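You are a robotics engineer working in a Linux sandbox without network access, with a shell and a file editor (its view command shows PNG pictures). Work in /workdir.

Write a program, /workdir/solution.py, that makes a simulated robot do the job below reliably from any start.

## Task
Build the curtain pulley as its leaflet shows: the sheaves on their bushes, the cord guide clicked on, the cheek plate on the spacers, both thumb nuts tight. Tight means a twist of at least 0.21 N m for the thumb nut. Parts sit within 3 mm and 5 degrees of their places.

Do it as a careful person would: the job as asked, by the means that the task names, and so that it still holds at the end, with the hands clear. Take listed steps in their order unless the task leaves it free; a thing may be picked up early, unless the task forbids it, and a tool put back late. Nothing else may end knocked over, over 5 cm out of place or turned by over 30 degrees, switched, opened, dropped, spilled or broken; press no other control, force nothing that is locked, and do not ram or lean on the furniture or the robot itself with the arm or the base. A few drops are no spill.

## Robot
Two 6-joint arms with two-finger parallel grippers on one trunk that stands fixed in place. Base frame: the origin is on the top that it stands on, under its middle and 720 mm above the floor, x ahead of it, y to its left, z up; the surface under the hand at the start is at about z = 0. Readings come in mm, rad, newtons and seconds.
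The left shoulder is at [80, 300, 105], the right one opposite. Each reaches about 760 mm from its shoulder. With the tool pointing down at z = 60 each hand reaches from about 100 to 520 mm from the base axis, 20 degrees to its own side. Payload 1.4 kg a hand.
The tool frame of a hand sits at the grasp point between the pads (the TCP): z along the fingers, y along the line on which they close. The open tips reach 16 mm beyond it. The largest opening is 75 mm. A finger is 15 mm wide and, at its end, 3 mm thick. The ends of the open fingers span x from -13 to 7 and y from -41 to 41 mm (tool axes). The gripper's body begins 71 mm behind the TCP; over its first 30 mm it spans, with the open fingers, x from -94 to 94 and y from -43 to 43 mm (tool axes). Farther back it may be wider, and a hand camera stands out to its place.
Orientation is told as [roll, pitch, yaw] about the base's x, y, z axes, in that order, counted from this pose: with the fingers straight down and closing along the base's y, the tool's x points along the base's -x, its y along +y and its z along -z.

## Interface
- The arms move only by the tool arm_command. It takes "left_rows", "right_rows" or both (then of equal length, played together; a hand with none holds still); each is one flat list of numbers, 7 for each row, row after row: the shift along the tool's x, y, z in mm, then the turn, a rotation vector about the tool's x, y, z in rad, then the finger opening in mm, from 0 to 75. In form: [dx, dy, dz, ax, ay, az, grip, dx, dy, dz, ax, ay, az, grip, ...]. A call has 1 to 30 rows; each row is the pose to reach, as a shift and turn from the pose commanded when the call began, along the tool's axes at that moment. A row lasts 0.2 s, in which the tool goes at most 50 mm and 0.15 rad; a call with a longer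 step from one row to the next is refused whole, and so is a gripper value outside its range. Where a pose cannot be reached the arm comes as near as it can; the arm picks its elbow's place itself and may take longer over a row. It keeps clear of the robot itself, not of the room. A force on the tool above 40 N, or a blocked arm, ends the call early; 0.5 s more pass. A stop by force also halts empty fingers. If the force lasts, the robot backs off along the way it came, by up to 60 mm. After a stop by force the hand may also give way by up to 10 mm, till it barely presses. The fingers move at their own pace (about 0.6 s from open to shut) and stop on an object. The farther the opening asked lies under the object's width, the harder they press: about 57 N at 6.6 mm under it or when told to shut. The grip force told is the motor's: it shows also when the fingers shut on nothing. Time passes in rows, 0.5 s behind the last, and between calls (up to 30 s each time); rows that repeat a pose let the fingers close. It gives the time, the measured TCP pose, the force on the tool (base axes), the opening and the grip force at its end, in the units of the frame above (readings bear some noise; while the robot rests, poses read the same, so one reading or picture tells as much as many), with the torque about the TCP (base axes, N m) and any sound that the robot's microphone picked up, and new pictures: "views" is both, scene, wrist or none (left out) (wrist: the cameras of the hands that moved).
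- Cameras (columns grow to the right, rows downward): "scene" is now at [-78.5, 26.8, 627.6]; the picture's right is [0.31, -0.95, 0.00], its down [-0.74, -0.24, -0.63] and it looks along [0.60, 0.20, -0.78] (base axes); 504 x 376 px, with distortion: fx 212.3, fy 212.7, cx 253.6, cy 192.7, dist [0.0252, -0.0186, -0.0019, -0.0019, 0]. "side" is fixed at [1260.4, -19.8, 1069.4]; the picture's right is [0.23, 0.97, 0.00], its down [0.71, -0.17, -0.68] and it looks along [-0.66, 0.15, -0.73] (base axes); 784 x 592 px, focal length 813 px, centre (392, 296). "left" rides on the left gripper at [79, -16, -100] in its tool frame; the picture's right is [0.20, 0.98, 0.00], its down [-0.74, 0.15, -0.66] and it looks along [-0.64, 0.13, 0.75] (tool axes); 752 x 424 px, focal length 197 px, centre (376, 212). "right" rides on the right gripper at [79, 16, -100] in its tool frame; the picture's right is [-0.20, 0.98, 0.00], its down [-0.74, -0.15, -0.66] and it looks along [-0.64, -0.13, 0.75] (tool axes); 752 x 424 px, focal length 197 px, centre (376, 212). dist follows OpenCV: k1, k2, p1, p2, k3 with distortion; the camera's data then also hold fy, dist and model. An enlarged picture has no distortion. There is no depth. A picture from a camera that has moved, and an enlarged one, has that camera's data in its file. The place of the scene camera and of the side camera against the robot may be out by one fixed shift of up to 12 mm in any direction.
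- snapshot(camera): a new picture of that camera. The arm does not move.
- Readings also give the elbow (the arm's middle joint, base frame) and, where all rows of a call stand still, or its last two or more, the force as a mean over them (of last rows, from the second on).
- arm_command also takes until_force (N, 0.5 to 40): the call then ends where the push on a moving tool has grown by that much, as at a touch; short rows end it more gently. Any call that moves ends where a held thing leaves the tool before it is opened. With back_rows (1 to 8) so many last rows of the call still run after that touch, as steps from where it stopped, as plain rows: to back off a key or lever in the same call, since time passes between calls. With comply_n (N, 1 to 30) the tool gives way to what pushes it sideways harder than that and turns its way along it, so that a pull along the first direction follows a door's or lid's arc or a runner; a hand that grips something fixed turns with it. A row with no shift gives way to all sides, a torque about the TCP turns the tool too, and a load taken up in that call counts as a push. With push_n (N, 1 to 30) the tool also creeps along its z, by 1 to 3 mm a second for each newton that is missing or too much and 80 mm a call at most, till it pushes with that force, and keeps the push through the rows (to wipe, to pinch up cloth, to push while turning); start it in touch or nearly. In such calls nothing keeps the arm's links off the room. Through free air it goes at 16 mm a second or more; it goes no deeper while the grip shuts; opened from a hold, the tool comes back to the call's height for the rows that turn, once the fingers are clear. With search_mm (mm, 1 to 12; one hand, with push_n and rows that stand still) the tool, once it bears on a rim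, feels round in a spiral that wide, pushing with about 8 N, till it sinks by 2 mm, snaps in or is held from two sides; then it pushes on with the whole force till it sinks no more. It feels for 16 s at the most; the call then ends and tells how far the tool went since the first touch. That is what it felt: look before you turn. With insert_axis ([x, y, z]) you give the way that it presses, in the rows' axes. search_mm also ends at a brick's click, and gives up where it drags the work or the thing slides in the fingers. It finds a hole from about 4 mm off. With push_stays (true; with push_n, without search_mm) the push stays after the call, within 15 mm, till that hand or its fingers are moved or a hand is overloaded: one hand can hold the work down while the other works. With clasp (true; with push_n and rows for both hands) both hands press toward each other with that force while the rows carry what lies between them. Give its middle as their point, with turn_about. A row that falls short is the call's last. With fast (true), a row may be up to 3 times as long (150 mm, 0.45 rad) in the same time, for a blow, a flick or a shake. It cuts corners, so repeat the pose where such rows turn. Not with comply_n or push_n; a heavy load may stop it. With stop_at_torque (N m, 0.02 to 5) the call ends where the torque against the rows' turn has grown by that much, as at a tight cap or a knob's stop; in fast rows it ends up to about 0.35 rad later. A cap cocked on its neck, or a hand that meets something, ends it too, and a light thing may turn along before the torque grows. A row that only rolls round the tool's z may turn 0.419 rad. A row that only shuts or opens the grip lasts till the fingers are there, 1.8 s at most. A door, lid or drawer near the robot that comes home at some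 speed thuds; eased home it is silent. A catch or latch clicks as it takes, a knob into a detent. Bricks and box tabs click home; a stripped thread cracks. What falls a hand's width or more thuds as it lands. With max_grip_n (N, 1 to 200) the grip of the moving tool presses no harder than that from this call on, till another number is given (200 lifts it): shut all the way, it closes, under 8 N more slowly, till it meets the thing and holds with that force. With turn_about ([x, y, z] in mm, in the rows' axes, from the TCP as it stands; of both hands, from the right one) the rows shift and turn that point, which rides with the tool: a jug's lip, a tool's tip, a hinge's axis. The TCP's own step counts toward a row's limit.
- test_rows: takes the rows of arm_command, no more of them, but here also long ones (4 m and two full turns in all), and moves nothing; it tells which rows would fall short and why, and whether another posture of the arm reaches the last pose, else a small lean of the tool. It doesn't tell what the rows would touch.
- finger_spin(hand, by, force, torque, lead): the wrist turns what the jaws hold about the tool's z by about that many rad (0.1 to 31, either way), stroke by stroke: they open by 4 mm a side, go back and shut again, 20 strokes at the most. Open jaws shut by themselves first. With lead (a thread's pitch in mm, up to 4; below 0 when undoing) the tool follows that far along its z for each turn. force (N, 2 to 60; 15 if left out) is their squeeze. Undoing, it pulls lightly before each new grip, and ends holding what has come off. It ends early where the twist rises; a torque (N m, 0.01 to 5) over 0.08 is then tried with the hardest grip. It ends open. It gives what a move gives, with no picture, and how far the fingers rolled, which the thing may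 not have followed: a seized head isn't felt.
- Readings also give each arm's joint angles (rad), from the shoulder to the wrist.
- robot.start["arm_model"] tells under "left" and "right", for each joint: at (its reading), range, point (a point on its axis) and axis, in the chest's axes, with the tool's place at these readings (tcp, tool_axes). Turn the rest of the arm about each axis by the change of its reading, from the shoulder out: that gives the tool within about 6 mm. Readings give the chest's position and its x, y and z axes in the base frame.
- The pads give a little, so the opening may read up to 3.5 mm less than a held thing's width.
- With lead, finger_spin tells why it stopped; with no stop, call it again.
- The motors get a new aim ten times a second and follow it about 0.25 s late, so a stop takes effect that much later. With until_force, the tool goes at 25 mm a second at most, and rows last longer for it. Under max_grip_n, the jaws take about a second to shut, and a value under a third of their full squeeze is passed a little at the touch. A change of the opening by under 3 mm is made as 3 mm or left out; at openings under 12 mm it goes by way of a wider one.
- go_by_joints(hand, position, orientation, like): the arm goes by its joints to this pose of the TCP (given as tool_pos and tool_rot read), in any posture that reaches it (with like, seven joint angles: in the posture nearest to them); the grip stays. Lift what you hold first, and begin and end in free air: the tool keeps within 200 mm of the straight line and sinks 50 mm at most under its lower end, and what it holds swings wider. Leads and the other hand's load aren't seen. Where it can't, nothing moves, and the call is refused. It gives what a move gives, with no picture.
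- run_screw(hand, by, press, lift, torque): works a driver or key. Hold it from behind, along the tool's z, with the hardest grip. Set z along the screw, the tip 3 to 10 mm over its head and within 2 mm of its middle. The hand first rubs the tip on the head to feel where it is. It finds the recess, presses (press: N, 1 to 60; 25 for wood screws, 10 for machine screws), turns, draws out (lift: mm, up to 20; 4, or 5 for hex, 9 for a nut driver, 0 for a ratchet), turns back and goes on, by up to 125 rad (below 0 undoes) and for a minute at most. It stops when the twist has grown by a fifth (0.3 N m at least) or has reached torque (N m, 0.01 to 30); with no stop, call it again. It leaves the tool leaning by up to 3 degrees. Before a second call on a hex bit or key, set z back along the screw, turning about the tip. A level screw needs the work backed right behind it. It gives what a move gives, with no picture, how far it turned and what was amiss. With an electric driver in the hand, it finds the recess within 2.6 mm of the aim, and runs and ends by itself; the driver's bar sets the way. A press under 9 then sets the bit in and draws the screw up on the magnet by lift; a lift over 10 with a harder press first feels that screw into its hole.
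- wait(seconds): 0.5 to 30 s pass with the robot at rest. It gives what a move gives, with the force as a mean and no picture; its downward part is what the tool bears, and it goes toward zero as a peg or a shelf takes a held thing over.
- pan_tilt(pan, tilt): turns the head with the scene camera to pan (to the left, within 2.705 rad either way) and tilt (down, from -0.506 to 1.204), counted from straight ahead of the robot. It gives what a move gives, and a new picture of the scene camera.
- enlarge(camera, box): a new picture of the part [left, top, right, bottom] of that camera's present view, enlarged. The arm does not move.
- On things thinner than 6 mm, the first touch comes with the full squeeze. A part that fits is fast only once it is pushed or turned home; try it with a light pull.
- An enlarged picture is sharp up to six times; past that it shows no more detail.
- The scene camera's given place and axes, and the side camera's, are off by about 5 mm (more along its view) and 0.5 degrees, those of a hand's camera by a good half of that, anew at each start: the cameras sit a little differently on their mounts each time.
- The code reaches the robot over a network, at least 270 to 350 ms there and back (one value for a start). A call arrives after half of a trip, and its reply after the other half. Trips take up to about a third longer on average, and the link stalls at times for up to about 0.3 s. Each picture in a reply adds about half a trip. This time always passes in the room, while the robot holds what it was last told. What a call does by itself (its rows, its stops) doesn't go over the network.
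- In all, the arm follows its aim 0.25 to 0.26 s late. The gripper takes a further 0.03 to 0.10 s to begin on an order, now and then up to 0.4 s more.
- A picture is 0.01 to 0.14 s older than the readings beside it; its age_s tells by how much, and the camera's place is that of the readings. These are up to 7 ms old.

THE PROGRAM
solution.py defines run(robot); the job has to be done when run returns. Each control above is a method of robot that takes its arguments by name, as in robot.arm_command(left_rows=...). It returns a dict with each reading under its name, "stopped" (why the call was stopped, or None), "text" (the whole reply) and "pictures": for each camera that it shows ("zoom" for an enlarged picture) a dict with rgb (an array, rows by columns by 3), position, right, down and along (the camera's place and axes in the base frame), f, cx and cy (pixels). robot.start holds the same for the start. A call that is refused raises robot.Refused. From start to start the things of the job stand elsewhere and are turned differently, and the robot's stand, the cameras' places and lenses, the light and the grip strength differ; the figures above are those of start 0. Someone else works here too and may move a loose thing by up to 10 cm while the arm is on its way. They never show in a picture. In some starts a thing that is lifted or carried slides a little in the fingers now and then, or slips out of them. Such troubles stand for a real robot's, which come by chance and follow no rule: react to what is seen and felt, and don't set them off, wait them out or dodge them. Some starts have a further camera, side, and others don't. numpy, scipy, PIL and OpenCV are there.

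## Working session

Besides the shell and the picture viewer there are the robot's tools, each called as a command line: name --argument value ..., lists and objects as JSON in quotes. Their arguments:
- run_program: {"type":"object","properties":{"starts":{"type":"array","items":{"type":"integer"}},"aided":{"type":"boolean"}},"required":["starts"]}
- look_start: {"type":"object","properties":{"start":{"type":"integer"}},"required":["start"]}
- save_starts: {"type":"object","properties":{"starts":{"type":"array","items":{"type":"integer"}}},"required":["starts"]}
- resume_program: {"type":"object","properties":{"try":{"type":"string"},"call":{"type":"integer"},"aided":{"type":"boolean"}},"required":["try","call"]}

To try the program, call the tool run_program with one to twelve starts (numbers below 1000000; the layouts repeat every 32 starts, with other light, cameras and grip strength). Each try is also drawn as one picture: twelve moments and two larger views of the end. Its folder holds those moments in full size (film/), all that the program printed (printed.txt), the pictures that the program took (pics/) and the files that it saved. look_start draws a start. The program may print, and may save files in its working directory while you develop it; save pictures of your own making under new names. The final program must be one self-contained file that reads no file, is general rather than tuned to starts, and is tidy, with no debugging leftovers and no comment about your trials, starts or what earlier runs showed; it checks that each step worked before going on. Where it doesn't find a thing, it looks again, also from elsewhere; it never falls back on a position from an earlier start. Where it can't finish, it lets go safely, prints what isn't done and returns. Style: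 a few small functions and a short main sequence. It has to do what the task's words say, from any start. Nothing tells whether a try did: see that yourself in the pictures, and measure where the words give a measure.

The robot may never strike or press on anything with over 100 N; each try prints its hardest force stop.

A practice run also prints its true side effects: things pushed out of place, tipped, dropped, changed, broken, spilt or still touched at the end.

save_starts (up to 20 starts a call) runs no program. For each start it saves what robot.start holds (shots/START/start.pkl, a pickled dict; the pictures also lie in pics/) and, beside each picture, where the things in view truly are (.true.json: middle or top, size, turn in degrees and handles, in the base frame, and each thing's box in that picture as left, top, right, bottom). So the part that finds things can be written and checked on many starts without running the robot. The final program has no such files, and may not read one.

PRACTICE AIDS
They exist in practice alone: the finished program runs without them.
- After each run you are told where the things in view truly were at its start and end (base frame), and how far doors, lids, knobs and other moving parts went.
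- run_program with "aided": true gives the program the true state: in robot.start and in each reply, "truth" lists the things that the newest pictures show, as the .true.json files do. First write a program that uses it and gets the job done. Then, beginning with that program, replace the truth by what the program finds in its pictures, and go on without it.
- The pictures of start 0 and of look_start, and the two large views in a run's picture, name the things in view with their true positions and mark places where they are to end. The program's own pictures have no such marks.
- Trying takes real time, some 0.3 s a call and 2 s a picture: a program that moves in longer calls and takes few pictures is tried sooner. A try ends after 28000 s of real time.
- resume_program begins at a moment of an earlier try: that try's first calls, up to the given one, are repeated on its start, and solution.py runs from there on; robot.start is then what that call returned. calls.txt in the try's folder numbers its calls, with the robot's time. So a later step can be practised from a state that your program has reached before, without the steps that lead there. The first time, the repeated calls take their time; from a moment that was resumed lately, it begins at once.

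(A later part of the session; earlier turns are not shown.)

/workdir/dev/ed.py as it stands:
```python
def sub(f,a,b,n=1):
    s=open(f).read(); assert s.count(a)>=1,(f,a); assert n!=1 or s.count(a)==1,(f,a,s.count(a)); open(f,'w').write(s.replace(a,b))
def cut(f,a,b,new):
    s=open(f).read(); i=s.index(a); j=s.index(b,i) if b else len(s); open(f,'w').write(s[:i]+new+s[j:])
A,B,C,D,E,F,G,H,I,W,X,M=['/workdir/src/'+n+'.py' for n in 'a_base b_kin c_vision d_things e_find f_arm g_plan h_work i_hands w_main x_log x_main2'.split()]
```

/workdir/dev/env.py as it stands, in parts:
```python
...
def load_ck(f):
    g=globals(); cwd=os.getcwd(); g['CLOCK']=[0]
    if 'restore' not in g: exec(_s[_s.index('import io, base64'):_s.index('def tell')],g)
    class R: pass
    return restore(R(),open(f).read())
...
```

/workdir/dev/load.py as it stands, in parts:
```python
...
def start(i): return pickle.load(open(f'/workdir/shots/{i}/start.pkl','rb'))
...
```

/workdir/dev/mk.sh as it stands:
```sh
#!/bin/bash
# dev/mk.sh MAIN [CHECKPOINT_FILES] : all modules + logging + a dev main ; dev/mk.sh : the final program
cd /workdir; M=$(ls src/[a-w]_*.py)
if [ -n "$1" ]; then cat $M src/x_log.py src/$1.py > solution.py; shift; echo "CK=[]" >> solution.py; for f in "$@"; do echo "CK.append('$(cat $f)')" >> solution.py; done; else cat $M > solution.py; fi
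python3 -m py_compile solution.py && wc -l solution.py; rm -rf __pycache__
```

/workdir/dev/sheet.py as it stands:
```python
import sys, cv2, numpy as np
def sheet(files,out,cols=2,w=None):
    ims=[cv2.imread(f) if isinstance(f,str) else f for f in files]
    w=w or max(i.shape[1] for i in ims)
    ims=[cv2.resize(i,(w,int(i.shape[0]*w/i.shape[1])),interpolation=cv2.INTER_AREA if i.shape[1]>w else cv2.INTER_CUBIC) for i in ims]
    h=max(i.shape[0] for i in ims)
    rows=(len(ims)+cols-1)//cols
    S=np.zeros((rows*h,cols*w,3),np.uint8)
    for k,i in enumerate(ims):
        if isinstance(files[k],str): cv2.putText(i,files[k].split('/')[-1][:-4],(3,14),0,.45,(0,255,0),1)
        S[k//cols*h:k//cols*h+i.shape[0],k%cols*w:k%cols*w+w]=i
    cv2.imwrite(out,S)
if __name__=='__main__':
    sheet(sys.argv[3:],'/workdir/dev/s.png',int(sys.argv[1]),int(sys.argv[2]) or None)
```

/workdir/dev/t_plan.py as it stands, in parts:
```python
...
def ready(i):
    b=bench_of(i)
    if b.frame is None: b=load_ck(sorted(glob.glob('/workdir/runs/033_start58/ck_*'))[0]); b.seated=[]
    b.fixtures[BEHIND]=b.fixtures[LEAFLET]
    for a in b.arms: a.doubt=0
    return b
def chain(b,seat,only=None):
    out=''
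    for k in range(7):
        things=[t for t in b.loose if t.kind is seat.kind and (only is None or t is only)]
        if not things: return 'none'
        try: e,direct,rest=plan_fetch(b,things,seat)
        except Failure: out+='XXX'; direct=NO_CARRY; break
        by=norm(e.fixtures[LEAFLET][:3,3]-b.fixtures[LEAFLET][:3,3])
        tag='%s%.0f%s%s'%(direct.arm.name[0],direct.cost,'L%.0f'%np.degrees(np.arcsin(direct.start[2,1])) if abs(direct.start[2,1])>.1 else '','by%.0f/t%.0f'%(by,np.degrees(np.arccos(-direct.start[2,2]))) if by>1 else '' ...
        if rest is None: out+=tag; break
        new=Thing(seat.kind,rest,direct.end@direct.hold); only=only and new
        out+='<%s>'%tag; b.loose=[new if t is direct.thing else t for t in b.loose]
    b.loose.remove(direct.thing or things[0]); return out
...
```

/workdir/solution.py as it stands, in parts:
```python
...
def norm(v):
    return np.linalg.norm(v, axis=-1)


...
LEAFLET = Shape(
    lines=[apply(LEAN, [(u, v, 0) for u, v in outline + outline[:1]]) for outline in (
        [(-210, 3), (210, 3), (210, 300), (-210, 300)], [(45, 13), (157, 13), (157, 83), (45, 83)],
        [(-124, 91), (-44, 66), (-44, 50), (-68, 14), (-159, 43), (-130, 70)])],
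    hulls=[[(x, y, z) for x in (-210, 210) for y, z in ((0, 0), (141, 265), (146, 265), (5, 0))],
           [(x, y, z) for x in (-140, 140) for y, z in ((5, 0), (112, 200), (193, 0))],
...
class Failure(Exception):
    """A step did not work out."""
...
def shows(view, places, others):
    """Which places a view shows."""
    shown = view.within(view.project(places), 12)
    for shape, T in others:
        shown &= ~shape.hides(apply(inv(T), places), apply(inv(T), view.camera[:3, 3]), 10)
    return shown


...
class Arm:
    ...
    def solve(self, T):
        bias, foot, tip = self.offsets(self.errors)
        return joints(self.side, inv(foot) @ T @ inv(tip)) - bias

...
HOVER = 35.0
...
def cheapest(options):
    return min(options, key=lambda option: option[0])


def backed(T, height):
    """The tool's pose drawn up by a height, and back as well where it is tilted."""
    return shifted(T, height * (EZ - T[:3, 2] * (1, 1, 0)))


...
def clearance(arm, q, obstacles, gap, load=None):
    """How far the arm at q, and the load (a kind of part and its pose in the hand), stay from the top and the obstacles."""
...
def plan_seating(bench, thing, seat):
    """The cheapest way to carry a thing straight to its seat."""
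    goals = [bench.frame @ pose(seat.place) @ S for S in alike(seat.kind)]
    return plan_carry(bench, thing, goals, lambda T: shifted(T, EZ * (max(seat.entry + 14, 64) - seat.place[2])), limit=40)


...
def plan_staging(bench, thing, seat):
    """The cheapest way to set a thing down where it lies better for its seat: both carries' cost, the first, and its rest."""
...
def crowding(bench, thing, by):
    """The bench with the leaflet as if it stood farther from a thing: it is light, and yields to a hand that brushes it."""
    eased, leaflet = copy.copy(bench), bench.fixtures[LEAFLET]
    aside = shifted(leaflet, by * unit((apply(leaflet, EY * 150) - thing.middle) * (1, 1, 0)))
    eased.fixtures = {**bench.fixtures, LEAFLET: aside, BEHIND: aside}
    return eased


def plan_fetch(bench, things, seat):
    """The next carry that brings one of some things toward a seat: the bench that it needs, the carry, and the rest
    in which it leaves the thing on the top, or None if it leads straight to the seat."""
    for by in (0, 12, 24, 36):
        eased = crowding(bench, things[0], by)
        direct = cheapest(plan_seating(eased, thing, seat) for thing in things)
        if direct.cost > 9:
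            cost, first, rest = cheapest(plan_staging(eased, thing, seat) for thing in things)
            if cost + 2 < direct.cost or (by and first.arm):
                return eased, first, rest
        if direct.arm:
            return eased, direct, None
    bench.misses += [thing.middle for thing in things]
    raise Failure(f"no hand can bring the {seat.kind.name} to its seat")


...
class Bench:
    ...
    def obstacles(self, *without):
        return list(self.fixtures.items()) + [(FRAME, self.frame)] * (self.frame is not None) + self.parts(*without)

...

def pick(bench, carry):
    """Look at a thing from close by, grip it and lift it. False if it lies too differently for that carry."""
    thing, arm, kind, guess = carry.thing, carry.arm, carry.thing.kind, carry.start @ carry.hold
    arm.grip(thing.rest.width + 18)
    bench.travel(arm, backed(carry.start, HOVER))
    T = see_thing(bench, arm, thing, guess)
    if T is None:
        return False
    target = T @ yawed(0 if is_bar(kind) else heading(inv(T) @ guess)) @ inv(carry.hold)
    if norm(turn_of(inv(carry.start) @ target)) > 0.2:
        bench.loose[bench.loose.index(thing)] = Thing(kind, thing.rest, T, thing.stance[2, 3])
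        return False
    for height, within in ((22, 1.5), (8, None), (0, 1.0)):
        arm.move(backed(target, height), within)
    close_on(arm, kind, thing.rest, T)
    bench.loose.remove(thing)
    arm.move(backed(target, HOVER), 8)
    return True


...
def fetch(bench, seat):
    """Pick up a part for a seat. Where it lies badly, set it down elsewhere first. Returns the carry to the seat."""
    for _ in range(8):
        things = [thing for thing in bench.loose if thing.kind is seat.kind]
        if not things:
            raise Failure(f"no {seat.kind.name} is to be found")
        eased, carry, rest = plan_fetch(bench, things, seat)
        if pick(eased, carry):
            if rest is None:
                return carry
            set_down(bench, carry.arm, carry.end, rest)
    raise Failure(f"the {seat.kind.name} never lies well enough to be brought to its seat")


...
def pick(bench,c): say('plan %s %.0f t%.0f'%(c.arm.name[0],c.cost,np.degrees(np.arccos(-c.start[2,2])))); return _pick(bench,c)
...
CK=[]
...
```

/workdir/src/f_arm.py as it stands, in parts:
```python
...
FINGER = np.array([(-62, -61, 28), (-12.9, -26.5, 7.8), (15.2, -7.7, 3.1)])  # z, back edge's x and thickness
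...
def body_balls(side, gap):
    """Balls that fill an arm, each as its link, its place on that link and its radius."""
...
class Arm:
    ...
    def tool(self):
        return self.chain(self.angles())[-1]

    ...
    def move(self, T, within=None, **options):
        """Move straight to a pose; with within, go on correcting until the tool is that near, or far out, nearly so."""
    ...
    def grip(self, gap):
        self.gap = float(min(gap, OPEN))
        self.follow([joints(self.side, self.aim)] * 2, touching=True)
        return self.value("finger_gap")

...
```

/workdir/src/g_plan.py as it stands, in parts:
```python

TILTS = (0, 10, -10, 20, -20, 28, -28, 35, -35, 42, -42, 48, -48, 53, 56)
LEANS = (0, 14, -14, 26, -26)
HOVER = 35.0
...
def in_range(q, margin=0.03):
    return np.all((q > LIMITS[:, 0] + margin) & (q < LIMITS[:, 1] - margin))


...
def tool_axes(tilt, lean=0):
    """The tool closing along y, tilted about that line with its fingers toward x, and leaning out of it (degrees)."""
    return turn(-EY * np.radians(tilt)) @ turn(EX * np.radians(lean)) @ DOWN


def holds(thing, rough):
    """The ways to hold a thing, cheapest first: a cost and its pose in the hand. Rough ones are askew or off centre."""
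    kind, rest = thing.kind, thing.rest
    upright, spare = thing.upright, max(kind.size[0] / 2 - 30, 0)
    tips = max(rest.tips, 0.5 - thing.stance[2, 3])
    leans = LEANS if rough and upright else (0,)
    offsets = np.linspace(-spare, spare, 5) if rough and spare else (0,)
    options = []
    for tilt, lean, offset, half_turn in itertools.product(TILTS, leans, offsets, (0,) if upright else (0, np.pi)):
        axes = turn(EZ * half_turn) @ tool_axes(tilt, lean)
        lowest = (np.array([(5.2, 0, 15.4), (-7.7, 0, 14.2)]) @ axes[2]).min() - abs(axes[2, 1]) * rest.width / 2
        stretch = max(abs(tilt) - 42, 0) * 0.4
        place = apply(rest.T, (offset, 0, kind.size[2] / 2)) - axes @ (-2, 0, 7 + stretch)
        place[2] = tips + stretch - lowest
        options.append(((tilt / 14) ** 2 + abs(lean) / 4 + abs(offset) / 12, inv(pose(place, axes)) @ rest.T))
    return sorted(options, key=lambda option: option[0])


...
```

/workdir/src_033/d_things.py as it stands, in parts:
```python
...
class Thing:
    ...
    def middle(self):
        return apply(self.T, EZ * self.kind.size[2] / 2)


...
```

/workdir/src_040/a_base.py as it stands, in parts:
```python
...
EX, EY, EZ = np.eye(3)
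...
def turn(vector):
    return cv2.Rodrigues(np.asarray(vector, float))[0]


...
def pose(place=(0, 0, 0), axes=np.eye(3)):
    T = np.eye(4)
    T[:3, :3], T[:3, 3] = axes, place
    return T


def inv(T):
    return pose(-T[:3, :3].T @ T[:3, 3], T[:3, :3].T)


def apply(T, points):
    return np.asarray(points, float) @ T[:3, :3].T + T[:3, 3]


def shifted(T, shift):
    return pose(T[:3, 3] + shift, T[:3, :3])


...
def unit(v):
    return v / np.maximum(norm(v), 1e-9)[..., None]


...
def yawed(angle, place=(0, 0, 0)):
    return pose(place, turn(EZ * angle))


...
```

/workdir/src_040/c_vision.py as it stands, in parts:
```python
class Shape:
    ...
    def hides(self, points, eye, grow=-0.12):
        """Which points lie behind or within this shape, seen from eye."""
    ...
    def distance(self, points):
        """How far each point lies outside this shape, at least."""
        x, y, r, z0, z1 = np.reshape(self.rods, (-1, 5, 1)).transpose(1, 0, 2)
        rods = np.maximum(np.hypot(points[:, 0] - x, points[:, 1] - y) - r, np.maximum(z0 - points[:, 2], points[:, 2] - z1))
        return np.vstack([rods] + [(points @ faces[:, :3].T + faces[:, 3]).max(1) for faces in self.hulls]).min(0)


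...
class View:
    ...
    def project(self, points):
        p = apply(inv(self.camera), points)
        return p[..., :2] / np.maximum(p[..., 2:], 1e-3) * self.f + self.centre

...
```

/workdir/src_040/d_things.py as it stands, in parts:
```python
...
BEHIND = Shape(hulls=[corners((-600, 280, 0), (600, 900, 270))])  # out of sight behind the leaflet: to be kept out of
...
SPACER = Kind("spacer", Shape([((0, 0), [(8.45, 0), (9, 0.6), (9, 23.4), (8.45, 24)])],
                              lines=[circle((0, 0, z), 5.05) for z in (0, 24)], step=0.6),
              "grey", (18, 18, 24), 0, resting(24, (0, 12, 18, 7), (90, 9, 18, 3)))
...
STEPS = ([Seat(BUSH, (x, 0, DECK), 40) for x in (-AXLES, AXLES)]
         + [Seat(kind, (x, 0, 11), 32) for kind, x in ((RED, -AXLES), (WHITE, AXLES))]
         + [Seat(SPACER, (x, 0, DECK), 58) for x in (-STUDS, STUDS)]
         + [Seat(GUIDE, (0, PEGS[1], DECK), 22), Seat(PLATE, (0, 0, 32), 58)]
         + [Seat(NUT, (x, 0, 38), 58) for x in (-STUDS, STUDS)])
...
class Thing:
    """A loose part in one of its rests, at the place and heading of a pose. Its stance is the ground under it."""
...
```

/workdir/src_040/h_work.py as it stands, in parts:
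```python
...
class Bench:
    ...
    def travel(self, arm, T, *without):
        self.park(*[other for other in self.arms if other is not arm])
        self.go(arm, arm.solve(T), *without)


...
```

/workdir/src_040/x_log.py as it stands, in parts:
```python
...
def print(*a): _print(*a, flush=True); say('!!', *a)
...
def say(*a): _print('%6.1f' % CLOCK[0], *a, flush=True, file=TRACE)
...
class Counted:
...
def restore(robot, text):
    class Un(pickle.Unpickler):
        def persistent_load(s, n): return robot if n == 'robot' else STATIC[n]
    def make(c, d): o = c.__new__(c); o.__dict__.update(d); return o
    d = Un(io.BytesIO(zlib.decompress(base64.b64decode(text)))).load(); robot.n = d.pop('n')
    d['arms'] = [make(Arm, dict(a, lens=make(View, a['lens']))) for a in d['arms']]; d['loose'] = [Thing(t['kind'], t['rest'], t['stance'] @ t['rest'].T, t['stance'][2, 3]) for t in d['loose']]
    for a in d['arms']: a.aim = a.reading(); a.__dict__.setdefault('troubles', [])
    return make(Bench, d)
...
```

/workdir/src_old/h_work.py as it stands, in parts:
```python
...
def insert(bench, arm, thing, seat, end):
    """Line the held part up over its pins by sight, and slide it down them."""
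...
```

```bash
cd /workdir/runs/045_start41 && ls f00* && ls pics | head -12 && python3 ../../dev/sheet.py 2 600 f001* f002* f007* f008* && grep found trace.txt | head -4 | cut -c1-220
```

```text
f001_spacer_43.jpg
f002_survey.jpg
f003_survey.jpg
f004_frame_81.jpg
f005_spacer_35.jpg
f006_survey.jpg
f007_spacer_57.jpg
f008_survey.jpg
f009_survey.jpg
1003_zoom.json
1003_zoom.png
1004_zoom.json
1004_zoom.png
1005_zoom.json
1005_zoom.png
1006_zoom.json
1006_zoom.png
1012_zoom.json
1012_zoom.png
1013_zoom.json
1013_zoom.png
 691.5 found [('gui', 1, 263, 193, 9), ('pla', 0, 630, 298, 19), ('nut', 0, 487, 77, 9), ('nut', 0, 127, 178, 9)] frame [392.47 145.88] MISSING ['spacer']
 728.9 found [('gui', 1, 263, 193, 9), ('pla', 0, 630, 298, 19), ('nut', 0, 487, 77, 9), ('nut', 0, 127, 178, 9)] frame [392.37 145.82] MISSING ['spacer']
 773.2 found [('gui', 1, 263, 193, 9), ('pla', 0, 630, 298, 19), ('nut', 0, 487, 77, 9), ('nut', 0, 127, 178, 9), ('spa', 0, 765, 151, 12)] frame [392.37 145.82] MISSING []
 790.1 found [('gui', 1, 263, 193, 9), ('pla', 0, 630, 298, 19), ('nut', 0, 487, 77, 9), ('nut', 0, 127, 178, 9)] frame [392.37 145.82] MISSING ['spacer']
```

View /workdir/dev/s.png

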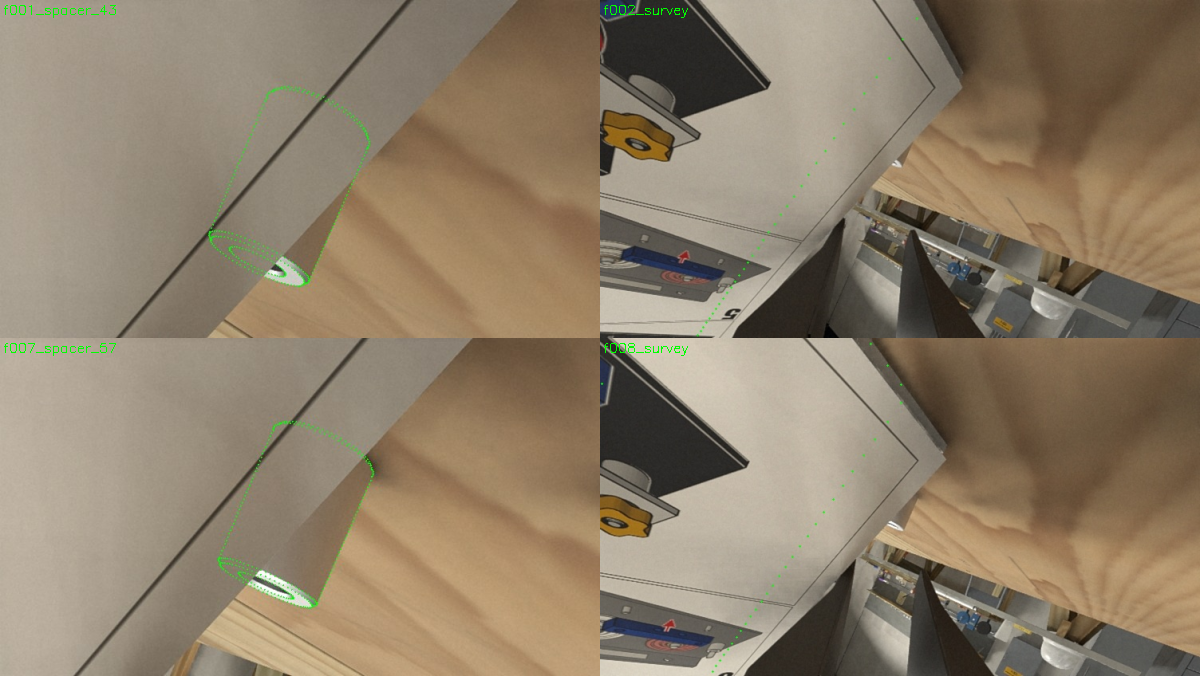

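```bash
cd /workdir && python3 - <<'E'
import sys; sys.path.insert(0,'dev')
from ed import *
cut(G,'def plan_fetch',None,'''def plan_fetch(bench, things, seat):
    """The next carry toward a seat for one of some things, and the rest that it leaves it in; None if it goes all the way."""
    for by in (0, 12, 24, 36):
        eased = crowding(bench, things[0], by)
        direct = cheapest(plan_seating(eased, thing, seat) for thing in things)
        if direct.cost > 9:
            cost, first, rest = cheapest(plan_staging(eased, thing, seat) for thing in things)
            if cost + 2 < direct.cost or (by and first.arm):
                return first, rest
        if direct.arm:
            return direct, None
    bench.misses += [thing.middle for thing in things]
    raise Failure(f"no hand can bring the {seat.kind.name} to its seat")
''')
sub(I,'eased, carry, rest = plan_fetch','carry, rest = plan_fetch'); sub(I,'pick(eased, carry)','pick(bench, carry)')
sub('dev/t_plan.py','e,direct,rest=plan_fetch','direct,rest=plan_fetch')
sub('dev/t_plan.py',"by=norm(e.fixtures[LEAFLET][:3,3]-b.fixtures[LEAFLET][:3,3])","by=1-clearance(direct.arm,direct.arm.solve(direct.start),b.obstacles(direct.thing),min(direct.thing.rest.width+18,75))")
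E
dev/mk.sh x_main2 runs/035_start41/ck_344* && echo "LIMIT=6" >> solution.py
```

```text
1709 solution.py
```

resume_program --try "035_start41" --call 344

```text
start 41: the program ran to its end; ended at 1622 s after 429 calls; force stops 0; side effects: none; picture: runs/046_start41/film.png
truly, at the start (base frame, mm): bronze bush middle [293.0, -10.0, 12.0], turned -24.0 degrees; red sheave wheel middle [95.0, 62.0, 9.0], turned 63.0 degrees; spacer sleeve middle [438.0, 406.0, 12.0], turned -173.0 degrees; bronze bush middle [203.0, 278.0, 12.0], turned 45.0 degrees; white sheave wheel middle [306.0, 368.0, 9.0], turned -144.0 degrees; spacer sleeve middle [744.0, 159.0, 12.0], turned -18.0 degrees; cheek plate middle [612.0, 303.0, 19.0], turned -113.0 degrees; thumb nut middle [470.0, 81.0, 9.0], turned -149.0 degrees; thumb nut middle [111.0, 180.0, 9.0], turned 122.0 degrees; cord guide middle [246.0, 195.0, 9.0], turned -147.0 degrees; pulley frame middle [374.0, 149.0, 29.0], turned -135.0 degrees; batten rest middle [612.0, 303.0, 8.0], turned -113.0 degrees; curtain pulley leaflet middle [597.0, -42.0, 133.0], turned -134.0 degrees; pinspot leaflet middle [832.0, -309.0, 133.0], turned 45.0 degrees
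truly, at the end (base frame, mm): bronze bush middle [403.0, 177.0, 20.0], turned 7.0 degrees; red sheave wheel middle [403.0, 177.0, 21.0], turned 122.0 degrees; spacer sleeve middle [440.0, 214.0, 20.0], turned -164.0 degrees; bronze bush middle [346.0, 120.0, 20.0], turned 91.0 degrees; white sheave wheel middle [346.0, 119.0, 20.0], turned -177.0 degrees; spacer sleeve middle [746.0, 160.0, 12.0], turned -20.0 degrees; cheek plate middle [612.0, 303.0, 19.0], turned -113.0 degrees; thumb nut middle [470.0, 81.0, 9.0], turned -149.0 degrees; thumb nut middle [111.0, 180.0, 9.0], turned 122.0 degrees; cord guide middle [246.0, 195.0, 9.0], turned -147.0 degrees
Trouble: the spacer is not in the hand.
Trouble: the spacer is not in the hand.
Trouble: no hand can bring the spacer to its seat.
Trouble: no hand can bring the spacer to its seat.
Trouble: no spacer is to be found.
Trouble: no spacer is to be found.
Trouble: no spacer is to be found.
Stopped: the spacer could not be fitted. Not done: spacer, cord guide, cheek plate, thumb nut, thumb nut.
```

```bash
cd /workdir && grep -v found $(ls -d runs/* | tail -1)/trace.txt | head -30 | cut -c1-170
```

```text
   0.0 restored [0.9]
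   0.0 CHECKPOINT 344 spacer
   0.0 plan l 56 t60
   0.0 pick  
 691.5    fit spacer [1] 0.98 [ 2.7  -0.74 -0.6  -0.02 -0.11 -0.  ]
 696.7    move [735.8 158.8  50.1] off [-2.8 -2.3 -6. ] [ 0.1  1.2 -0.3] F [-4.4  1.3  0.8] gap 36.5
 697.9    move [747.5 155.6  36.1] off [-5.5 -1.7 -5.9] [ 0.1  1.4 -0.3] F [-3.5  1.9  0.8] gap 36.5
 700.5    STOPPED stopped in row 1 (left hand): the arm was blocked; the commanded pose 
 700.5    move [754.2 153.8  28.1] off [ 9.6 -4.8 41.6] [-1.1 -5.8 -0.5] F [ 3.8 -0.7 -0.6] gap 36.5
 702.0    grip 0.0 40.1
 702.0 !! Trouble: the spacer is not in the hand.
 705.4    STOPPED stopped in row 3 (left hand): the arm was blocked; the commanded pose 
 705.4    move [730.6 158.   98.1] off [-0.6 -2.8 32.3] [-0.8 -4.3  0.2] F [-7.3  1.7 -1.1] gap 10.1
 715.7 survey 
 734.7   survey ->  cpu 14
 734.7 explore  
 734.7 plan l 64 t60
 734.7 pick  
 763.1    fit spacer [3] 0.96 [-0.   -0.    0.   -0.02 -0.03  0.  ]
 765.2    move [734.3 161.3  50.7] off [-0.4 -2.   2.3] [-0.  -0.3 -0.1] F [0.1 0.2 0.8] gap 36.0
 766.3    move [746.  158.1  36.7] off [ -3.2   0.6 -10.8] [ 0.2  1.1 -0.1] F [-0.6 -0.5  0.2] gap 36.0
 769.7    move [752.7 156.3  28.7] off [-1.   1.8  1.7] [-0.7 -0.1  0.5] F [-7.   1.3  0.1] gap 36.0
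 771.2    grip 0.0 46.6
 771.2 !! Trouble: the spacer is not in the hand.
 774.1    move [721.2 166.7  63.5] off [ 4.8 -0.8 -4.6] [-0.  -1.1  0.1] F [ 0.9 -0.1  0. ] gap 10.1
 784.2    TEXT left hand out of reach, approached as far as the arm can: row 11 (row 11: joint 4 at its end (1 is at the shoulder); short by 39.0 mm and 0.087 rad)
 784.2 survey 
 803.2   survey ->  cpu 13
 803.2 explore  
 803.2 !! Trouble: no hand can bring the spacer to its seat.
```

```bash
cd /workdir && cat > src/x_far.py <<'E'
def run(robot):
    robot=Counted(robot); b=restore(robot,CK[0]); arm=b.arms[1]; arm.grip(36)
    for tilt,lean in ((66,0),(64,-26)):
        T=pose((480,420,75),yawed(np.arctan2(120,420))[:3,:3]@tool_axes(tilt,0))@yawed(np.radians(lean*.6))
        say(arm.solve(T)); b.travel(arm,T)
        for z in range(60,20,-4):
            st=arm.move(shifted(T,EZ*(z-75)),pace=.3); C=arm.tool()@arm.mount; C0=arm.tool()@pose((79,-16,-100))
            say('tool z %.1f camera z %.1f %.1f cube low %.1f'%(arm.tool()[2,3],C[2,3],C0[2,3],C0[2,3]-11*np.abs(C[2,:3]).sum()))
            if st or arm.tool()[2,3]>z+9: break
        arm.move(T)
E
dev/mk.sh x_far runs/035_start41/ck_344* && cd dev && cat > t_tmp.py <<'E'
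from t_plan import *
b=load_ck(glob.glob('/workdir/runs/035_start41/ck_344*')[0]); arm=b.arms[1]
for tilt,lean in ((66,0),(64,-26)):
    T=pose((480,420,75),yawed(np.arctan2(120,420))[:3,:3]@tool_axes(tilt,0))@yawed(np.radians(lean*.6)); q=arm.solve(T); print(q,in_range(q),clearance(arm,q,b.obstacles(),36))
E
python3 t_tmp.py
```

```text
1687 solution.py
[ 0.256  0.066  2.42  -0.402 -0.064  0.027] True 28.50357315381477
[ 0.296  0.067  2.392 -0.339 -0.028 -0.228] True 39.31527354630046
```

resume_program --try "035_start41" --call 344

```text
start 41: the program ran to its end; ended at 707 s after 21 calls; force stops 0; side effects: none; picture: runs/047_start41/film.png
truly, at the start (base frame, mm): bronze bush middle [293.0, -10.0, 12.0], turned -24.0 degrees; red sheave wheel middle [95.0, 62.0, 9.0], turned 63.0 degrees; spacer sleeve middle [438.0, 406.0, 12.0], turned -173.0 degrees; bronze bush middle [203.0, 278.0, 12.0], turned 45.0 degrees; white sheave wheel middle [306.0, 368.0, 9.0], turned -144.0 degrees; spacer sleeve middle [744.0, 159.0, 12.0], turned -18.0 degrees; cheek plate middle [612.0, 303.0, 19.0], turned -113.0 degrees; thumb nut middle [470.0, 81.0, 9.0], turned -149.0 degrees; thumb nut middle [111.0, 180.0, 9.0], turned 122.0 degrees; cord guide middle [246.0, 195.0, 9.0], turned -147.0 degrees; pulley frame middle [374.0, 149.0, 29.0], turned -135.0 degrees; batten rest middle [612.0, 303.0, 8.0], turned -113.0 degrees; curtain pulley leaflet middle [597.0, -42.0, 133.0], turned -134.0 degrees; pinspot leaflet middle [832.0, -309.0, 133.0], turned 45.0 degrees
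truly, at the end (base frame, mm): bronze bush middle [403.0, 177.0, 20.0], turned 7.0 degrees; red sheave wheel middle [403.0, 177.0, 21.0], turned 122.0 degrees; spacer sleeve middle [440.0, 214.0, 20.0], turned -164.0 degrees; bronze bush middle [346.0, 120.0, 20.0], turned 91.0 degrees; white sheave wheel middle [346.0, 119.0, 20.0], turned -177.0 degrees; spacer sleeve middle [744.0, 159.0, 12.0], turned -18.0 degrees; cheek plate middle [612.0, 303.0, 19.0], turned -113.0 degrees; thumb nut middle [470.0, 81.0, 9.0], turned -149.0 degrees; thumb nut middle [111.0, 180.0, 9.0], turned 122.0 degrees; cord guide middle [246.0, 195.0, 9.0], turned -147.0 degrees; batten rest middle [612.0, 303.0, 8.0], turned -113.0 degrees; pulley frame middle [374.0, 149.0, 29.0], turned -135.0 degrees
```

```bash
cd /workdir && grep -v " move " $(ls -d runs/* | tail -1)/trace.txt | head -30 | cut -c1-170
```

```text
 672.8 [ 0.26  0.07  2.42 -0.4  -0.06  0.03]
 686.9 tool z 59.7 camera z 27.4 28.4 cube low 12.9
 688.0 tool z 56.1 camera z 23.9 24.8 cube low 9.3
 689.1 tool z 52.3 camera z 20.0 21.0 cube low 5.5
 690.2 tool z 48.1 camera z 15.9 16.8 cube low 1.4
 691.3 tool z 48.5 camera z 16.0 17.0 cube low 1.4
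 692.9    STOPPED stopped in row 1 (left hand): the arm was blocked (hand on something o
 692.9 tool z 46.7 camera z 15.7 16.7 cube low 1.3
 694.1 [ 0.3   0.07  2.39 -0.34 -0.03 -0.23]
 696.7 tool z 64.4 camera z 41.8 43.4 cube low 26.9
 697.9 tool z 55.2 camera z 33.1 34.8 cube low 18.3
 698.9 tool z 52.7 camera z 30.4 32.1 cube low 15.6
 700.0 tool z 47.6 camera z 24.8 26.5 cube low 10.0
 701.1 tool z 43.0 camera z 21.3 23.0 cube low 6.5
 702.2 tool z 39.6 camera z 17.9 19.6 cube low 3.1
 703.4 tool z 38.7 camera z 14.8 16.4 cube low -0.2
 704.4 tool z 38.2 camera z 14.7 16.3 cube low -0.3
 705.5 tool z 38.0 camera z 14.6 16.2 cube low -0.4
```

```bash
cd /workdir/dev && cat > t_l9d.py <<'E'
from t_plan import *
def worst(arm,q,obs,gap=36):
    balls=body_balls(arm.side,gap); fr=arm.chain(q)[balls[:,0].astype(int)]; P=np.einsum('bij,bj->bi',fr[:,:3,:3],balls[:,1:4])+fr[:,:3,3]
    return [(sh.distance(apply(inv(T),P))-balls[:,4]).min() for sh,T in obs]+[(P[:,2]-balls[:,4]).min()]
def overlap(T,mid,m=2):
    h=unit(T[:3,1]*(1,1,0)); zs=np.arange(24,0,-.5); out=[]
    for s in (-1,1):
        P=apply(inv(T),mid*(1,1,0)+s*9*h+zs[:,None]*EZ)
        ins=(P[:,2]<14.5-m)&(P[:,0]<5.6-m)&(P[:,0]>np.interp(P[:,2],FINGER[:,0],FINGER[:,1])+m)
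        out.append(ins.sum()*.5)
    return out
rng=np.random.default_rng(0)
b=load_ck(glob.glob('/workdir/runs/035_start41/ck_344*')[0]); arm=b.arms[1]
th=max([t for t in b.loose if t.kind is SPACER],key=lambda t:t.middle[0]); obs=[o for o in b.obstacles(th) if norm(o[1][:3,3]-th.middle)<330 and o[0] is not BEHIND]; print([o[0] is LEAFLET for o in obs])
out=[]
for n in range(150000):
    tilt,lean,yaw=rng.uniform(45,62),rng.uniform(-42,42),rng.uniform(-1.2,.8)
    axes=turn(EZ*yaw)@tool_axes(tilt,lean); place=th.middle-unit(axes[:,2]*(1,1,0))*rng.uniform(2,12); place[2]=rng.uniform(18,32)
    T=pose(place,axes); q=arm.solve(T)
    if in_range(q,0.02):
        o=overlap(T,th.middle)
        if min(o)>1:
            w=worst(arm,q,obs)
            if min(w[1:])>0: out.append((min(o),round(w[0]),round(tilt),round(lean),round(np.degrees(np.arcsin(T[2,1]))),round(place[2]),o,q.round(2).tolist()))
for L in (-5,-10,-15,-20,-30):
  for ln in (15,22,30,45):
    o=[x for x in out if x[1]>=L and abs(x[3])<=ln]
    if o: print(L,ln,max(o,key=lambda x:x[0]))
E
time python3 t_l9d.py
```

```text
[True, False, False, False, False]
-10 22 (np.float64(2.5), -10, 58, -19, -10, 29, [np.float64(2.5), np.float64(5.5)], [-0.23, 1.3, 0.46, 0.42, -0.17, -0.24])
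-10 30 (np.float64(7.0), -9, 53, -29, -17, 23, [np.float64(7.0), np.float64(12.5)], [-0.2, 1.36, 0.35, 0.5, -0.1, -0.35])
-10 45 (np.float64(10.5), -9, 49, -37, -23, 20, [np.float64(10.5), np.float64(18.0)], [-0.19, 1.35, 0.4, 0.46, -0.07, -0.46])
-15 22 (np.float64(3.5), -11, 57, -19, -10, 29, [np.float64(3.5), np.float64(6.5)], [-0.22, 1.36, 0.35, 0.49, -0.11, -0.21])
-15 30 (np.float64(7.0), -9, 53, -29, -17, 23, [np.float64(7.0), np.float64(12.5)], [-0.2, 1.36, 0.35, 0.5, -0.1, -0.35])
-15 45 (np.float64(10.5), -9, 49, -37, -23, 20, [np.float64(10.5), np.float64(18.0)], [-0.19, 1.35, 0.4, 0.46, -0.07, -0.46])
-20 22 (np.float64(3.5), -11, 57, -19, -10, 29, [np.float64(3.5), np.float64(6.5)], [-0.22, 1.36, 0.35, 0.49, -0.11, -0.21])
-20 30 (np.float64(7.0), -9, 53, -29, -17, 23, [np.float64(7.0), np.float64(12.5)], [-0.2, 1.36, 0.35, 0.5, -0.1, -0.35])
-20 45 (np.float64(11.0), -16, 50, -36, -22, 19, [np.float64(11.0), np.float64(18.0)], [-0.24, 1.36, 0.38, 0.49, -0.27, -0.56])
-30 22 (np.float64(3.5), -11, 57, -19, -10, 29, [np.float64(3.5), np.float64(6.5)], [-0.22, 1.36, 0.35, 0.49, -0.11, -0.21])
-30 30 (np.float64(7.0), -9, 53, -29, -17, 23, [np.float64(7.0), np.float64(12.5)], [-0.2, 1.36, 0.35, 0.5, -0.1, -0.35])
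-30 45 (np.float64(11.0), -16, 50, -36, -22, 19, [np.float64(11.0), np.float64(18.0)], [-0.24, 1.36, 0.38, 0.49, -0.27, -0.56])
real	0m21.195s
user	0m21.245s
sys	0m0.068s
```

```bash
cd /workdir && python3 - <<'E'
import sys; sys.path.insert(0,'dev')
from ed import *
sub(G,'LEANS = (0, 14, -14, 26, -26)','LEANS = (0, 14, -14, 26, -26, 37, -37)')
sub(G,'48, -48, 53, 56)','48, -48, 51, 54)')
sub(G,'''        place[2] = tips + stretch - lowest
        options.append(((tilt / 14) ** 2 + abs(lean) / 4 + abs(offset) / 12, inv(pose(place, axes)) @ rest.T))
''','''        place[2] = tips + max(stretch - abs(lean) / 10, 0) - lowest
        if abs(axes[2, 1]) < 0.45:
            options.append(((tilt / 14) ** 2 + abs(lean) / 4 + abs(offset) / 12, inv(pose(place, axes)) @ rest.T))
''')
E
cd dev && cat > t_tmp.py <<'E'
from t_plan import *
for f in ('035_start41/ck_344*','035_start35/ck_353*',9,3):
    b=load_ck(glob.glob('/workdir/runs/'+f)[0]) if type(f)==str else ready(f)
    if type(f)!=str:
        for s in STEPS[:5]:
            b.seated.append(s); b.loose.remove(min([t for t in b.loose if t.kind is s.kind],key=lambda t:t.middle[0]))
    c,r=plan_fetch(b,[t for t in b.loose if t.kind is SPACER],STEPS[5]); print(c.arm.solve(c.start).round(2),c.start[2,3].round(1))
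    t0=time.time(); print(chain(b,STEPS[5]),time.time()-t0)
E
python3 t_tmp.py
```

```text
[-0.18  1.28  0.55  0.36  0.02 -0.38] 22.2
<l37L-22by13/t60>r2 8.487500429153442
[0.16 1.27 0.45 0.54 0.53 0.59] 24.7
<r30L8>r2 3.9196696281433105
[-0.09  1.23  0.63  0.29  0.4  -0.2 ] 22.2
<l36L-22by4/t60>l1 6.372389554977417
[0.12 1.21 0.59 0.44 0.29 0.22] 25.1
<r23by10/t54>r2 6.244906902313232
```

```bash
cd /workdir && dev/mk.sh x_main2 runs/035_start41/ck_344* runs/035_start35/ck_353* && echo "LIMIT=6" >> solution.py
```

```text
1711 solution.py
```

resume_program --try "035_start41" --call 344

```text
start 41: the program ran to its end; ended at 993 s after 179 calls; force stops 0; side effects: none; picture: runs/048_start41/film.png
truly, at the start (base frame, mm): bronze bush middle [293.0, -10.0, 12.0], turned -24.0 degrees; red sheave wheel middle [95.0, 62.0, 9.0], turned 63.0 degrees; spacer sleeve middle [438.0, 406.0, 12.0], turned -173.0 degrees; bronze bush middle [203.0, 278.0, 12.0], turned 45.0 degrees; white sheave wheel middle [306.0, 368.0, 9.0], turned -144.0 degrees; spacer sleeve middle [744.0, 159.0, 12.0], turned -18.0 degrees; cheek plate middle [612.0, 303.0, 19.0], turned -113.0 degrees; thumb nut middle [470.0, 81.0, 9.0], turned -149.0 degrees; thumb nut middle [111.0, 180.0, 9.0], turned 122.0 degrees; cord guide middle [246.0, 195.0, 9.0], turned -147.0 degrees; pulley frame middle [374.0, 149.0, 29.0], turned -135.0 degrees; batten rest middle [612.0, 303.0, 8.0], turned -113.0 degrees; curtain pulley leaflet middle [597.0, -42.0, 133.0], turned -134.0 degrees; pinspot leaflet middle [832.0, -309.0, 133.0], turned 45.0 degrees
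truly, at the end (base frame, mm): bronze bush middle [403.0, 177.0, 20.0], turned 7.0 degrees; red sheave wheel middle [403.0, 177.0, 21.0], turned 122.0 degrees; spacer sleeve middle [440.0, 214.0, 20.0], turned -164.0 degrees; bronze bush middle [346.0, 120.0, 20.0], turned 91.0 degrees; white sheave wheel middle [346.0, 119.0, 20.0], turned -177.0 degrees; spacer sleeve middle [744.0, 159.0, 12.0], turned -18.0 degrees; cheek plate middle [612.0, 303.0, 19.0], turned -113.0 degrees; thumb nut middle [470.0, 81.0, 9.0], turned -149.0 degrees; thumb nut middle [111.0, 180.0, 9.0], turned 122.0 degrees; cord guide middle [246.0, 195.0, 9.0], turned -147.0 degrees
Trouble: the spacer is not where it was.
Trouble: no hand can bring the spacer to its seat.
Trouble: no hand can bring the spacer to its seat.
Trouble: no hand can bring the spacer to its seat.
Trouble: no hand can bring the spacer to its seat.
Trouble: no hand can bring the spacer to its seat.
Trouble: no hand can bring the spacer to its seat.
Stopped: the spacer could not be fitted. Not done: spacer, cord guide, cheek plate, thumb nut, thumb nut.
```

```bash
cd /workdir && grep -v found $(ls -d runs/* | tail -1)/trace.txt | head -30 | cut -c1-170
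```

```text
   0.0 restored [0.9, 39.6]
   0.0 CHECKPOINT 344 spacer
   0.0 plan l 37 t60
   0.0 pick  
 693.0    fit spacer [1] 0.00 [0. 0. 0. 0. 0. 0.]
 693.0 !! Trouble: the spacer is not where it was.
 698.5    move [697.1 172.4 105.8] off [ 1.1 -1.6 -9.6] [-0.   0.7 -0.2] F [ 4.3 -1.   0.3] gap 46.6
 708.3 survey 
 727.5   survey ->  cpu 15
 727.5 come_over  ('spacer', (92.0, 0, 8.0)) 10
 750.9    fit frame [4] 0.77 [-0.65  0.33  1.98  0.13  0.4  -0.06]
 750.9    fit spacer [5] 0.42 [ 1.31 -0.37  1.55 -0.16  0.03 -0.  ]
 750.9   seated NONE
 750.9 explore  
 771.8 !! Trouble: no hand can bring the spacer to its seat.
 795.2 survey 
 814.3   survey ->  cpu 15
 814.3 explore  
 814.3 !! Trouble: no hand can bring the spacer to its seat.
 814.3 survey 
 858.2   survey ->  cpu 15
 858.2 explore  
 858.2 !! Trouble: no hand can bring the spacer to its seat.
 858.2 survey 
 902.8   survey ->  cpu 15
 902.8 explore  
 902.8 !! Trouble: no hand can bring the spacer to its seat.
 902.8 survey 
 947.2   survey ->  cpu 16
 947.2 explore  
```

```bash
cd /workdir && grep found runs/048_start41/trace.txt | head -4 | cut -c1-200; cd dev; cat > t_tmp.py <<'E'
from t_plan import *
b=load_ck(glob.glob('/workdir/runs/035_start41/ck_344*')[0])
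th=max([t for t in b.loose if t.kind is SPACER],key=lambda t:t.middle[0])
for dx,dy in ((2,-2),(4,-3),(6,0),(0,-4),(9,0)):
    t=Thing(SPACER,th.rest,shifted(th.T,(dx,dy,0))); b.loose=[t if x.kind is SPACER else x for x in b.loose]
    try: c,r=plan_fetch(b,[t],STEPS[5]); print(dx,dy,round(c.cost),c.arm.solve(c.start).round(2),c.start[2,3].round(1))
    except Failure: print(dx,dy,'none')
E
python3 t_tmp.py
```

```text
 693.0 found [('gui', 1, 263, 193, 9), ('pla', 0, 630, 298, 19), ('nut', 0, 487, 77, 9), ('nut', 0, 127, 178, 9)] frame [392.47 145.88] MISSING ['spacer']
 727.5 found [('gui', 1, 263, 193, 9), ('pla', 0, 630, 298, 19), ('nut', 0, 487, 77, 9), ('nut', 0, 127, 178, 9)] frame [392.37 145.82] MISSING ['spacer']
 771.8 found [('gui', 1, 263, 193, 9), ('pla', 0, 630, 298, 19), ('nut', 0, 487, 77, 9), ('nut', 0, 127, 178, 9), ('spa', 0, 768, 152, 12)] frame [392.37 145.82] MISSING []
 814.3 found [('gui', 1, 263, 193, 9), ('pla', 0, 630, 298, 19), ('nut', 0, 487, 77, 9), ('nut', 0, 127, 178, 9)] frame [392.37 145.82] MISSING ['spacer']
2 -2 37 [-0.18  1.31  0.48  0.39  0.02 -0.38] 22.2
4 -3 39 [-0.18  1.36  0.39  0.44  0.02 -0.38] 22.2
6 0 none
0 -4 37 [-0.18  1.29  0.53  0.37  0.01 -0.39] 22.2
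9 0 none
```

```bash
cd /workdir && python3 - <<'E'
import sys; sys.path.insert(0,'dev')
from ed import *
sub(I,'def pick(','''def vantage(bench, arm, thing, T):
    """The pose T, or one beside it, if the leaflet stands between the hand's camera and a thing."""
    lens, leaflet = copy.copy(arm.lens), [(LEAFLET, bench.fixtures[LEAFLET])]
    for step in (0, 25, -25, 50, -50):
        U = shifted(T, unit(T[:3, 1] * (1, 1, 0)) * step - T[:3, 2] * abs(step) / 2)
        lens.camera, q = U @ arm.mount, arm.solve(U)
        roomy = not step or (in_range(q) and clearance(arm, q, bench.obstacles(), arm.gap) > 5)
        if roomy and shows(lens, np.array([thing.middle]), leaflet)[0]:
            return U
    return T


def pick(''')
sub(I,'''    bench.travel(arm, backed(carry.start, HOVER))
    T = see_thing''','''    bench.travel(arm, vantage(bench, arm, thing, backed(carry.start, HOVER)))
    T = see_thing''')
sub(I,'''    for height, within in ((22, 1.5), (8, None), (0, 1.0)):
        arm.move(backed(target, height), within)
''','''    if norm(arm.tool()[:3, 3] - backed(target, HOVER)[:3, 3]) > 20:
        arm.move(backed(target, HOVER))
    for height, within in ((22, 1.5), (8, None), (0, 1.0)):
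        arm.move(backed(target, height), within)
''')
E
dev/mk.sh x_main2 runs/035_start41/ck_344* runs/035_start35/ck_353* && echo "LIMIT=6" >> solution.py; cd dev; cat > t_tmp.py <<'E'
from t_plan import *
b=load_ck(glob.glob('/workdir/runs/035_start41/ck_344*')[0])
c,r=plan_fetch(b,[t for t in b.loose if t.kind is SPACER],STEPS[5]); c.arm.gap=36; H=backed(c.start,HOVER); print(H[:3,3],vantage(b,c.arm,c.thing,H)[:3,3])
E
python3 t_tmp.py
```

```text
1725 solution.py
[723.598 162.47   57.19 ] [723.598 162.47   57.19 ]
```

```bash
cd /workdir/dev; cat >> t_tmp.py <<'E'
arm=c.arm; lens=copy.copy(arm.lens); L=b.fixtures[LEAFLET]
for step in (0,25,-25,50,-50,75,-75):
    U = shifted(H, unit(H[:3, 1] * (1, 1, 0)) * step - H[:3, 2] * abs(step) / 2); lens.camera,q=U@arm.mount,arm.solve(U)
    print(step,lens.camera[:3,3],q.round(2),round(clearance(arm,q,b.obstacles(),36)),lens.project(c.thing.middle),[LEAFLET.hides(apply(inv(L),[c.thing.middle]),apply(inv(L),lens.camera[:3,3]),g)[0] for g in (0,5,10)])
E
python3 t_tmp.py
```

```text
[723.598 162.47   57.19 ] [723.598 162.47   57.19 ]
0 [602.179 144.992  49.682] [-0.17  1.02  0.93  0.25  0.02 -0.38] -5 [388.363 146.889] [np.True_, np.True_, np.True_]
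25 [591.853 172.627  55.964] [-0.12  0.93  1.06  0.2   0.06 -0.36] 14 [362.314 123.355] [np.True_, np.True_, np.True_]
-25 [591.544 122.628  55.964] [-0.21  0.97  0.98  0.23 -0.01 -0.4 ] -5 [411.668 157.357] [np.True_, np.True_, np.True_]
50 [581.527 200.262  62.247] [-0.07  0.86  1.16  0.17  0.11 -0.33] 28 [337.854 101.257] [np.False_, np.False_, np.True_]
-50 [580.909 100.264  62.247] [-0.26  0.94  1.01  0.23 -0.05 -0.42] -7 [431.496 166.264] [np.True_, np.True_, np.True_]
75 [571.202 227.897  68.529] [-0.02  0.81  1.24  0.15  0.15 -0.3 ] 34 [314.843  80.466] [np.False_, np.False_, np.False_]
-75 [570.275  77.9    68.529] [-0.3   0.91  1.04  0.23 -0.09 -0.45] -8 [448.573 173.935] [np.True_, np.True_, np.True_]
```

```bash
cd /workdir && python3 - <<'E'
import sys; sys.path.insert(0,'dev')
from ed import *
sub(I,'''    for step in (0, 25, -25, 50, -50):
        U = shifted(T, unit(T[:3, 1] * (1, 1, 0)) * step - T[:3, 2] * abs(step) / 2)
''','''    for step in (0, 25, -25, 50, -50, 75, -75):
        U = backed(shifted(T, unit(T[:3, 1] * (1, 1, 0)) * step), abs(step) / 3)
''')
E
dev/mk.sh x_main2 runs/035_start41/ck_344* runs/035_start35/ck_353* && echo "LIMIT=6" >> solution.py; cd dev; python3 t_tmp.py | head -1
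```

```text
1725 solution.py
[723.598 162.47   57.19 ] [703.101 242.74   82.19 ]
```

resume_program --try "035_start41" --call 344

```text
start 41: the program ran to its end; ended at 1156 s after 254 calls; force stops 0; side effects: none; picture: runs/049_start41/film.png
truly, at the start (base frame, mm): bronze bush middle [293.0, -10.0, 12.0], turned -24.0 degrees; red sheave wheel middle [95.0, 62.0, 9.0], turned 63.0 degrees; spacer sleeve middle [438.0, 406.0, 12.0], turned -173.0 degrees; bronze bush middle [203.0, 278.0, 12.0], turned 45.0 degrees; white sheave wheel middle [306.0, 368.0, 9.0], turned -144.0 degrees; spacer sleeve middle [744.0, 159.0, 12.0], turned -18.0 degrees; cheek plate middle [612.0, 303.0, 19.0], turned -113.0 degrees; thumb nut middle [470.0, 81.0, 9.0], turned -149.0 degrees; thumb nut middle [111.0, 180.0, 9.0], turned 122.0 degrees; cord guide middle [246.0, 195.0, 9.0], turned -147.0 degrees; pulley frame middle [374.0, 149.0, 29.0], turned -135.0 degrees; batten rest middle [612.0, 303.0, 8.0], turned -113.0 degrees; curtain pulley leaflet middle [597.0, -42.0, 133.0], turned -134.0 degrees; pinspot leaflet middle [832.0, -309.0, 133.0], turned 45.0 degrees
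truly, at the end (base frame, mm): bronze bush middle [403.0, 177.0, 20.0], turned 7.0 degrees; red sheave wheel middle [403.0, 177.0, 21.0], turned 122.0 degrees; spacer sleeve middle [440.0, 214.0, 20.0], turned -164.0 degrees; bronze bush middle [346.0, 120.0, 20.0], turned 91.0 degrees; white sheave wheel middle [346.0, 119.0, 20.0], turned -177.0 degrees; spacer sleeve middle [754.0, 159.0, 12.0], turned 17.0 degrees; cheek plate middle [612.0, 303.0, 19.0], turned -113.0 degrees; thumb nut middle [470.0, 81.0, 9.0], turned -149.0 degrees; thumb nut middle [111.0, 180.0, 9.0], turned 122.0 degrees; cord guide middle [246.0, 195.0, 9.0], turned -147.0 degrees
Trouble: the spacer is not in the hand.
Trouble: no hand can bring the spacer to its seat.
Trouble: no hand can bring the spacer to its seat.
Trouble: no hand can bring the spacer to its seat.
Trouble: no hand can bring the spacer to its seat.
Trouble: no hand can bring the spacer to its seat.
Trouble: no hand can bring the spacer to its seat.
Stopped: the spacer could not be fitted. Not done: spacer, cord guide, cheek plate, thumb nut, thumb nut.
```

```bash
cd /workdir && grep -v found $(ls -d runs/* | tail -1)/trace.txt | head -30 | cut -c1-170
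```

```text
   0.0 restored [0.9, 39.6]
   0.0 CHECKPOINT 344 spacer
   0.0 plan l 37 t60
   0.0 pick  
 688.6    fit spacer [1] 0.93 [ 0.04 -0.02 -0.01  0.01 -0.05 -0.  ]
 690.8    move [723.6 162.7  60. ] off [1.1 4.8 3.6] [-0.  -0.   0.2] F [-5.2  0.6  0.4] gap 36.5
 693.1    move [734.5 160.   47. ] off [3.5 1.  3.1] [ 0.2 -1.2  0.3] F [-1.8  1.7  1.3] gap 36.5
 694.2    move [746.3 157.1  33. ] off [-1.8 -0.  -5.2] [ 0.3  0.5 -0. ] F [-3.2  1.8  1.6] gap 36.5
 696.5    move [753.  155.4  25. ] off [-0.7 -2.2  1.2] [-0.4 -0.2  0. ] F [ 5.  -0.8 -1.3] gap 36.5
 698.0    grip 0.0 41.0
 698.0 !! Trouble: the spacer is not in the hand.
 701.0    move [722.  158.5  61.8] off [ 2.4 -2.  11.2] [-0.6 -1.9 -0.4] F [ 2.7 -0.2 -0.7] gap 10.1
 711.3 survey 
 730.4   survey ->  cpu 15
 730.4 explore  
 730.4 !! Trouble: no hand can bring the spacer to its seat.
 756.0 survey 
 775.0   survey ->  cpu 15
 775.0 explore  
 775.0 !! Trouble: no hand can bring the spacer to its seat.
 775.0 survey 
 818.3   survey ->  cpu 14
 818.3 come_over  ('spacer', (92.0, 0, 8.0)) 10
 841.1    fit frame [5] 0.80 [-0.41  1.14  1.28  0.16  0.3  -0.17]
 841.1    fit spacer [6] 0.33 [ 2.73 -0.45  3.32 -0.16  0.06 -0.  ]
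 841.1   seated NONE
 841.1 explore  
1046.1   explore ->  cpu 61
1046.1 !! Trouble: no hand can bring the spacer to its seat.
1064.1 survey 
```

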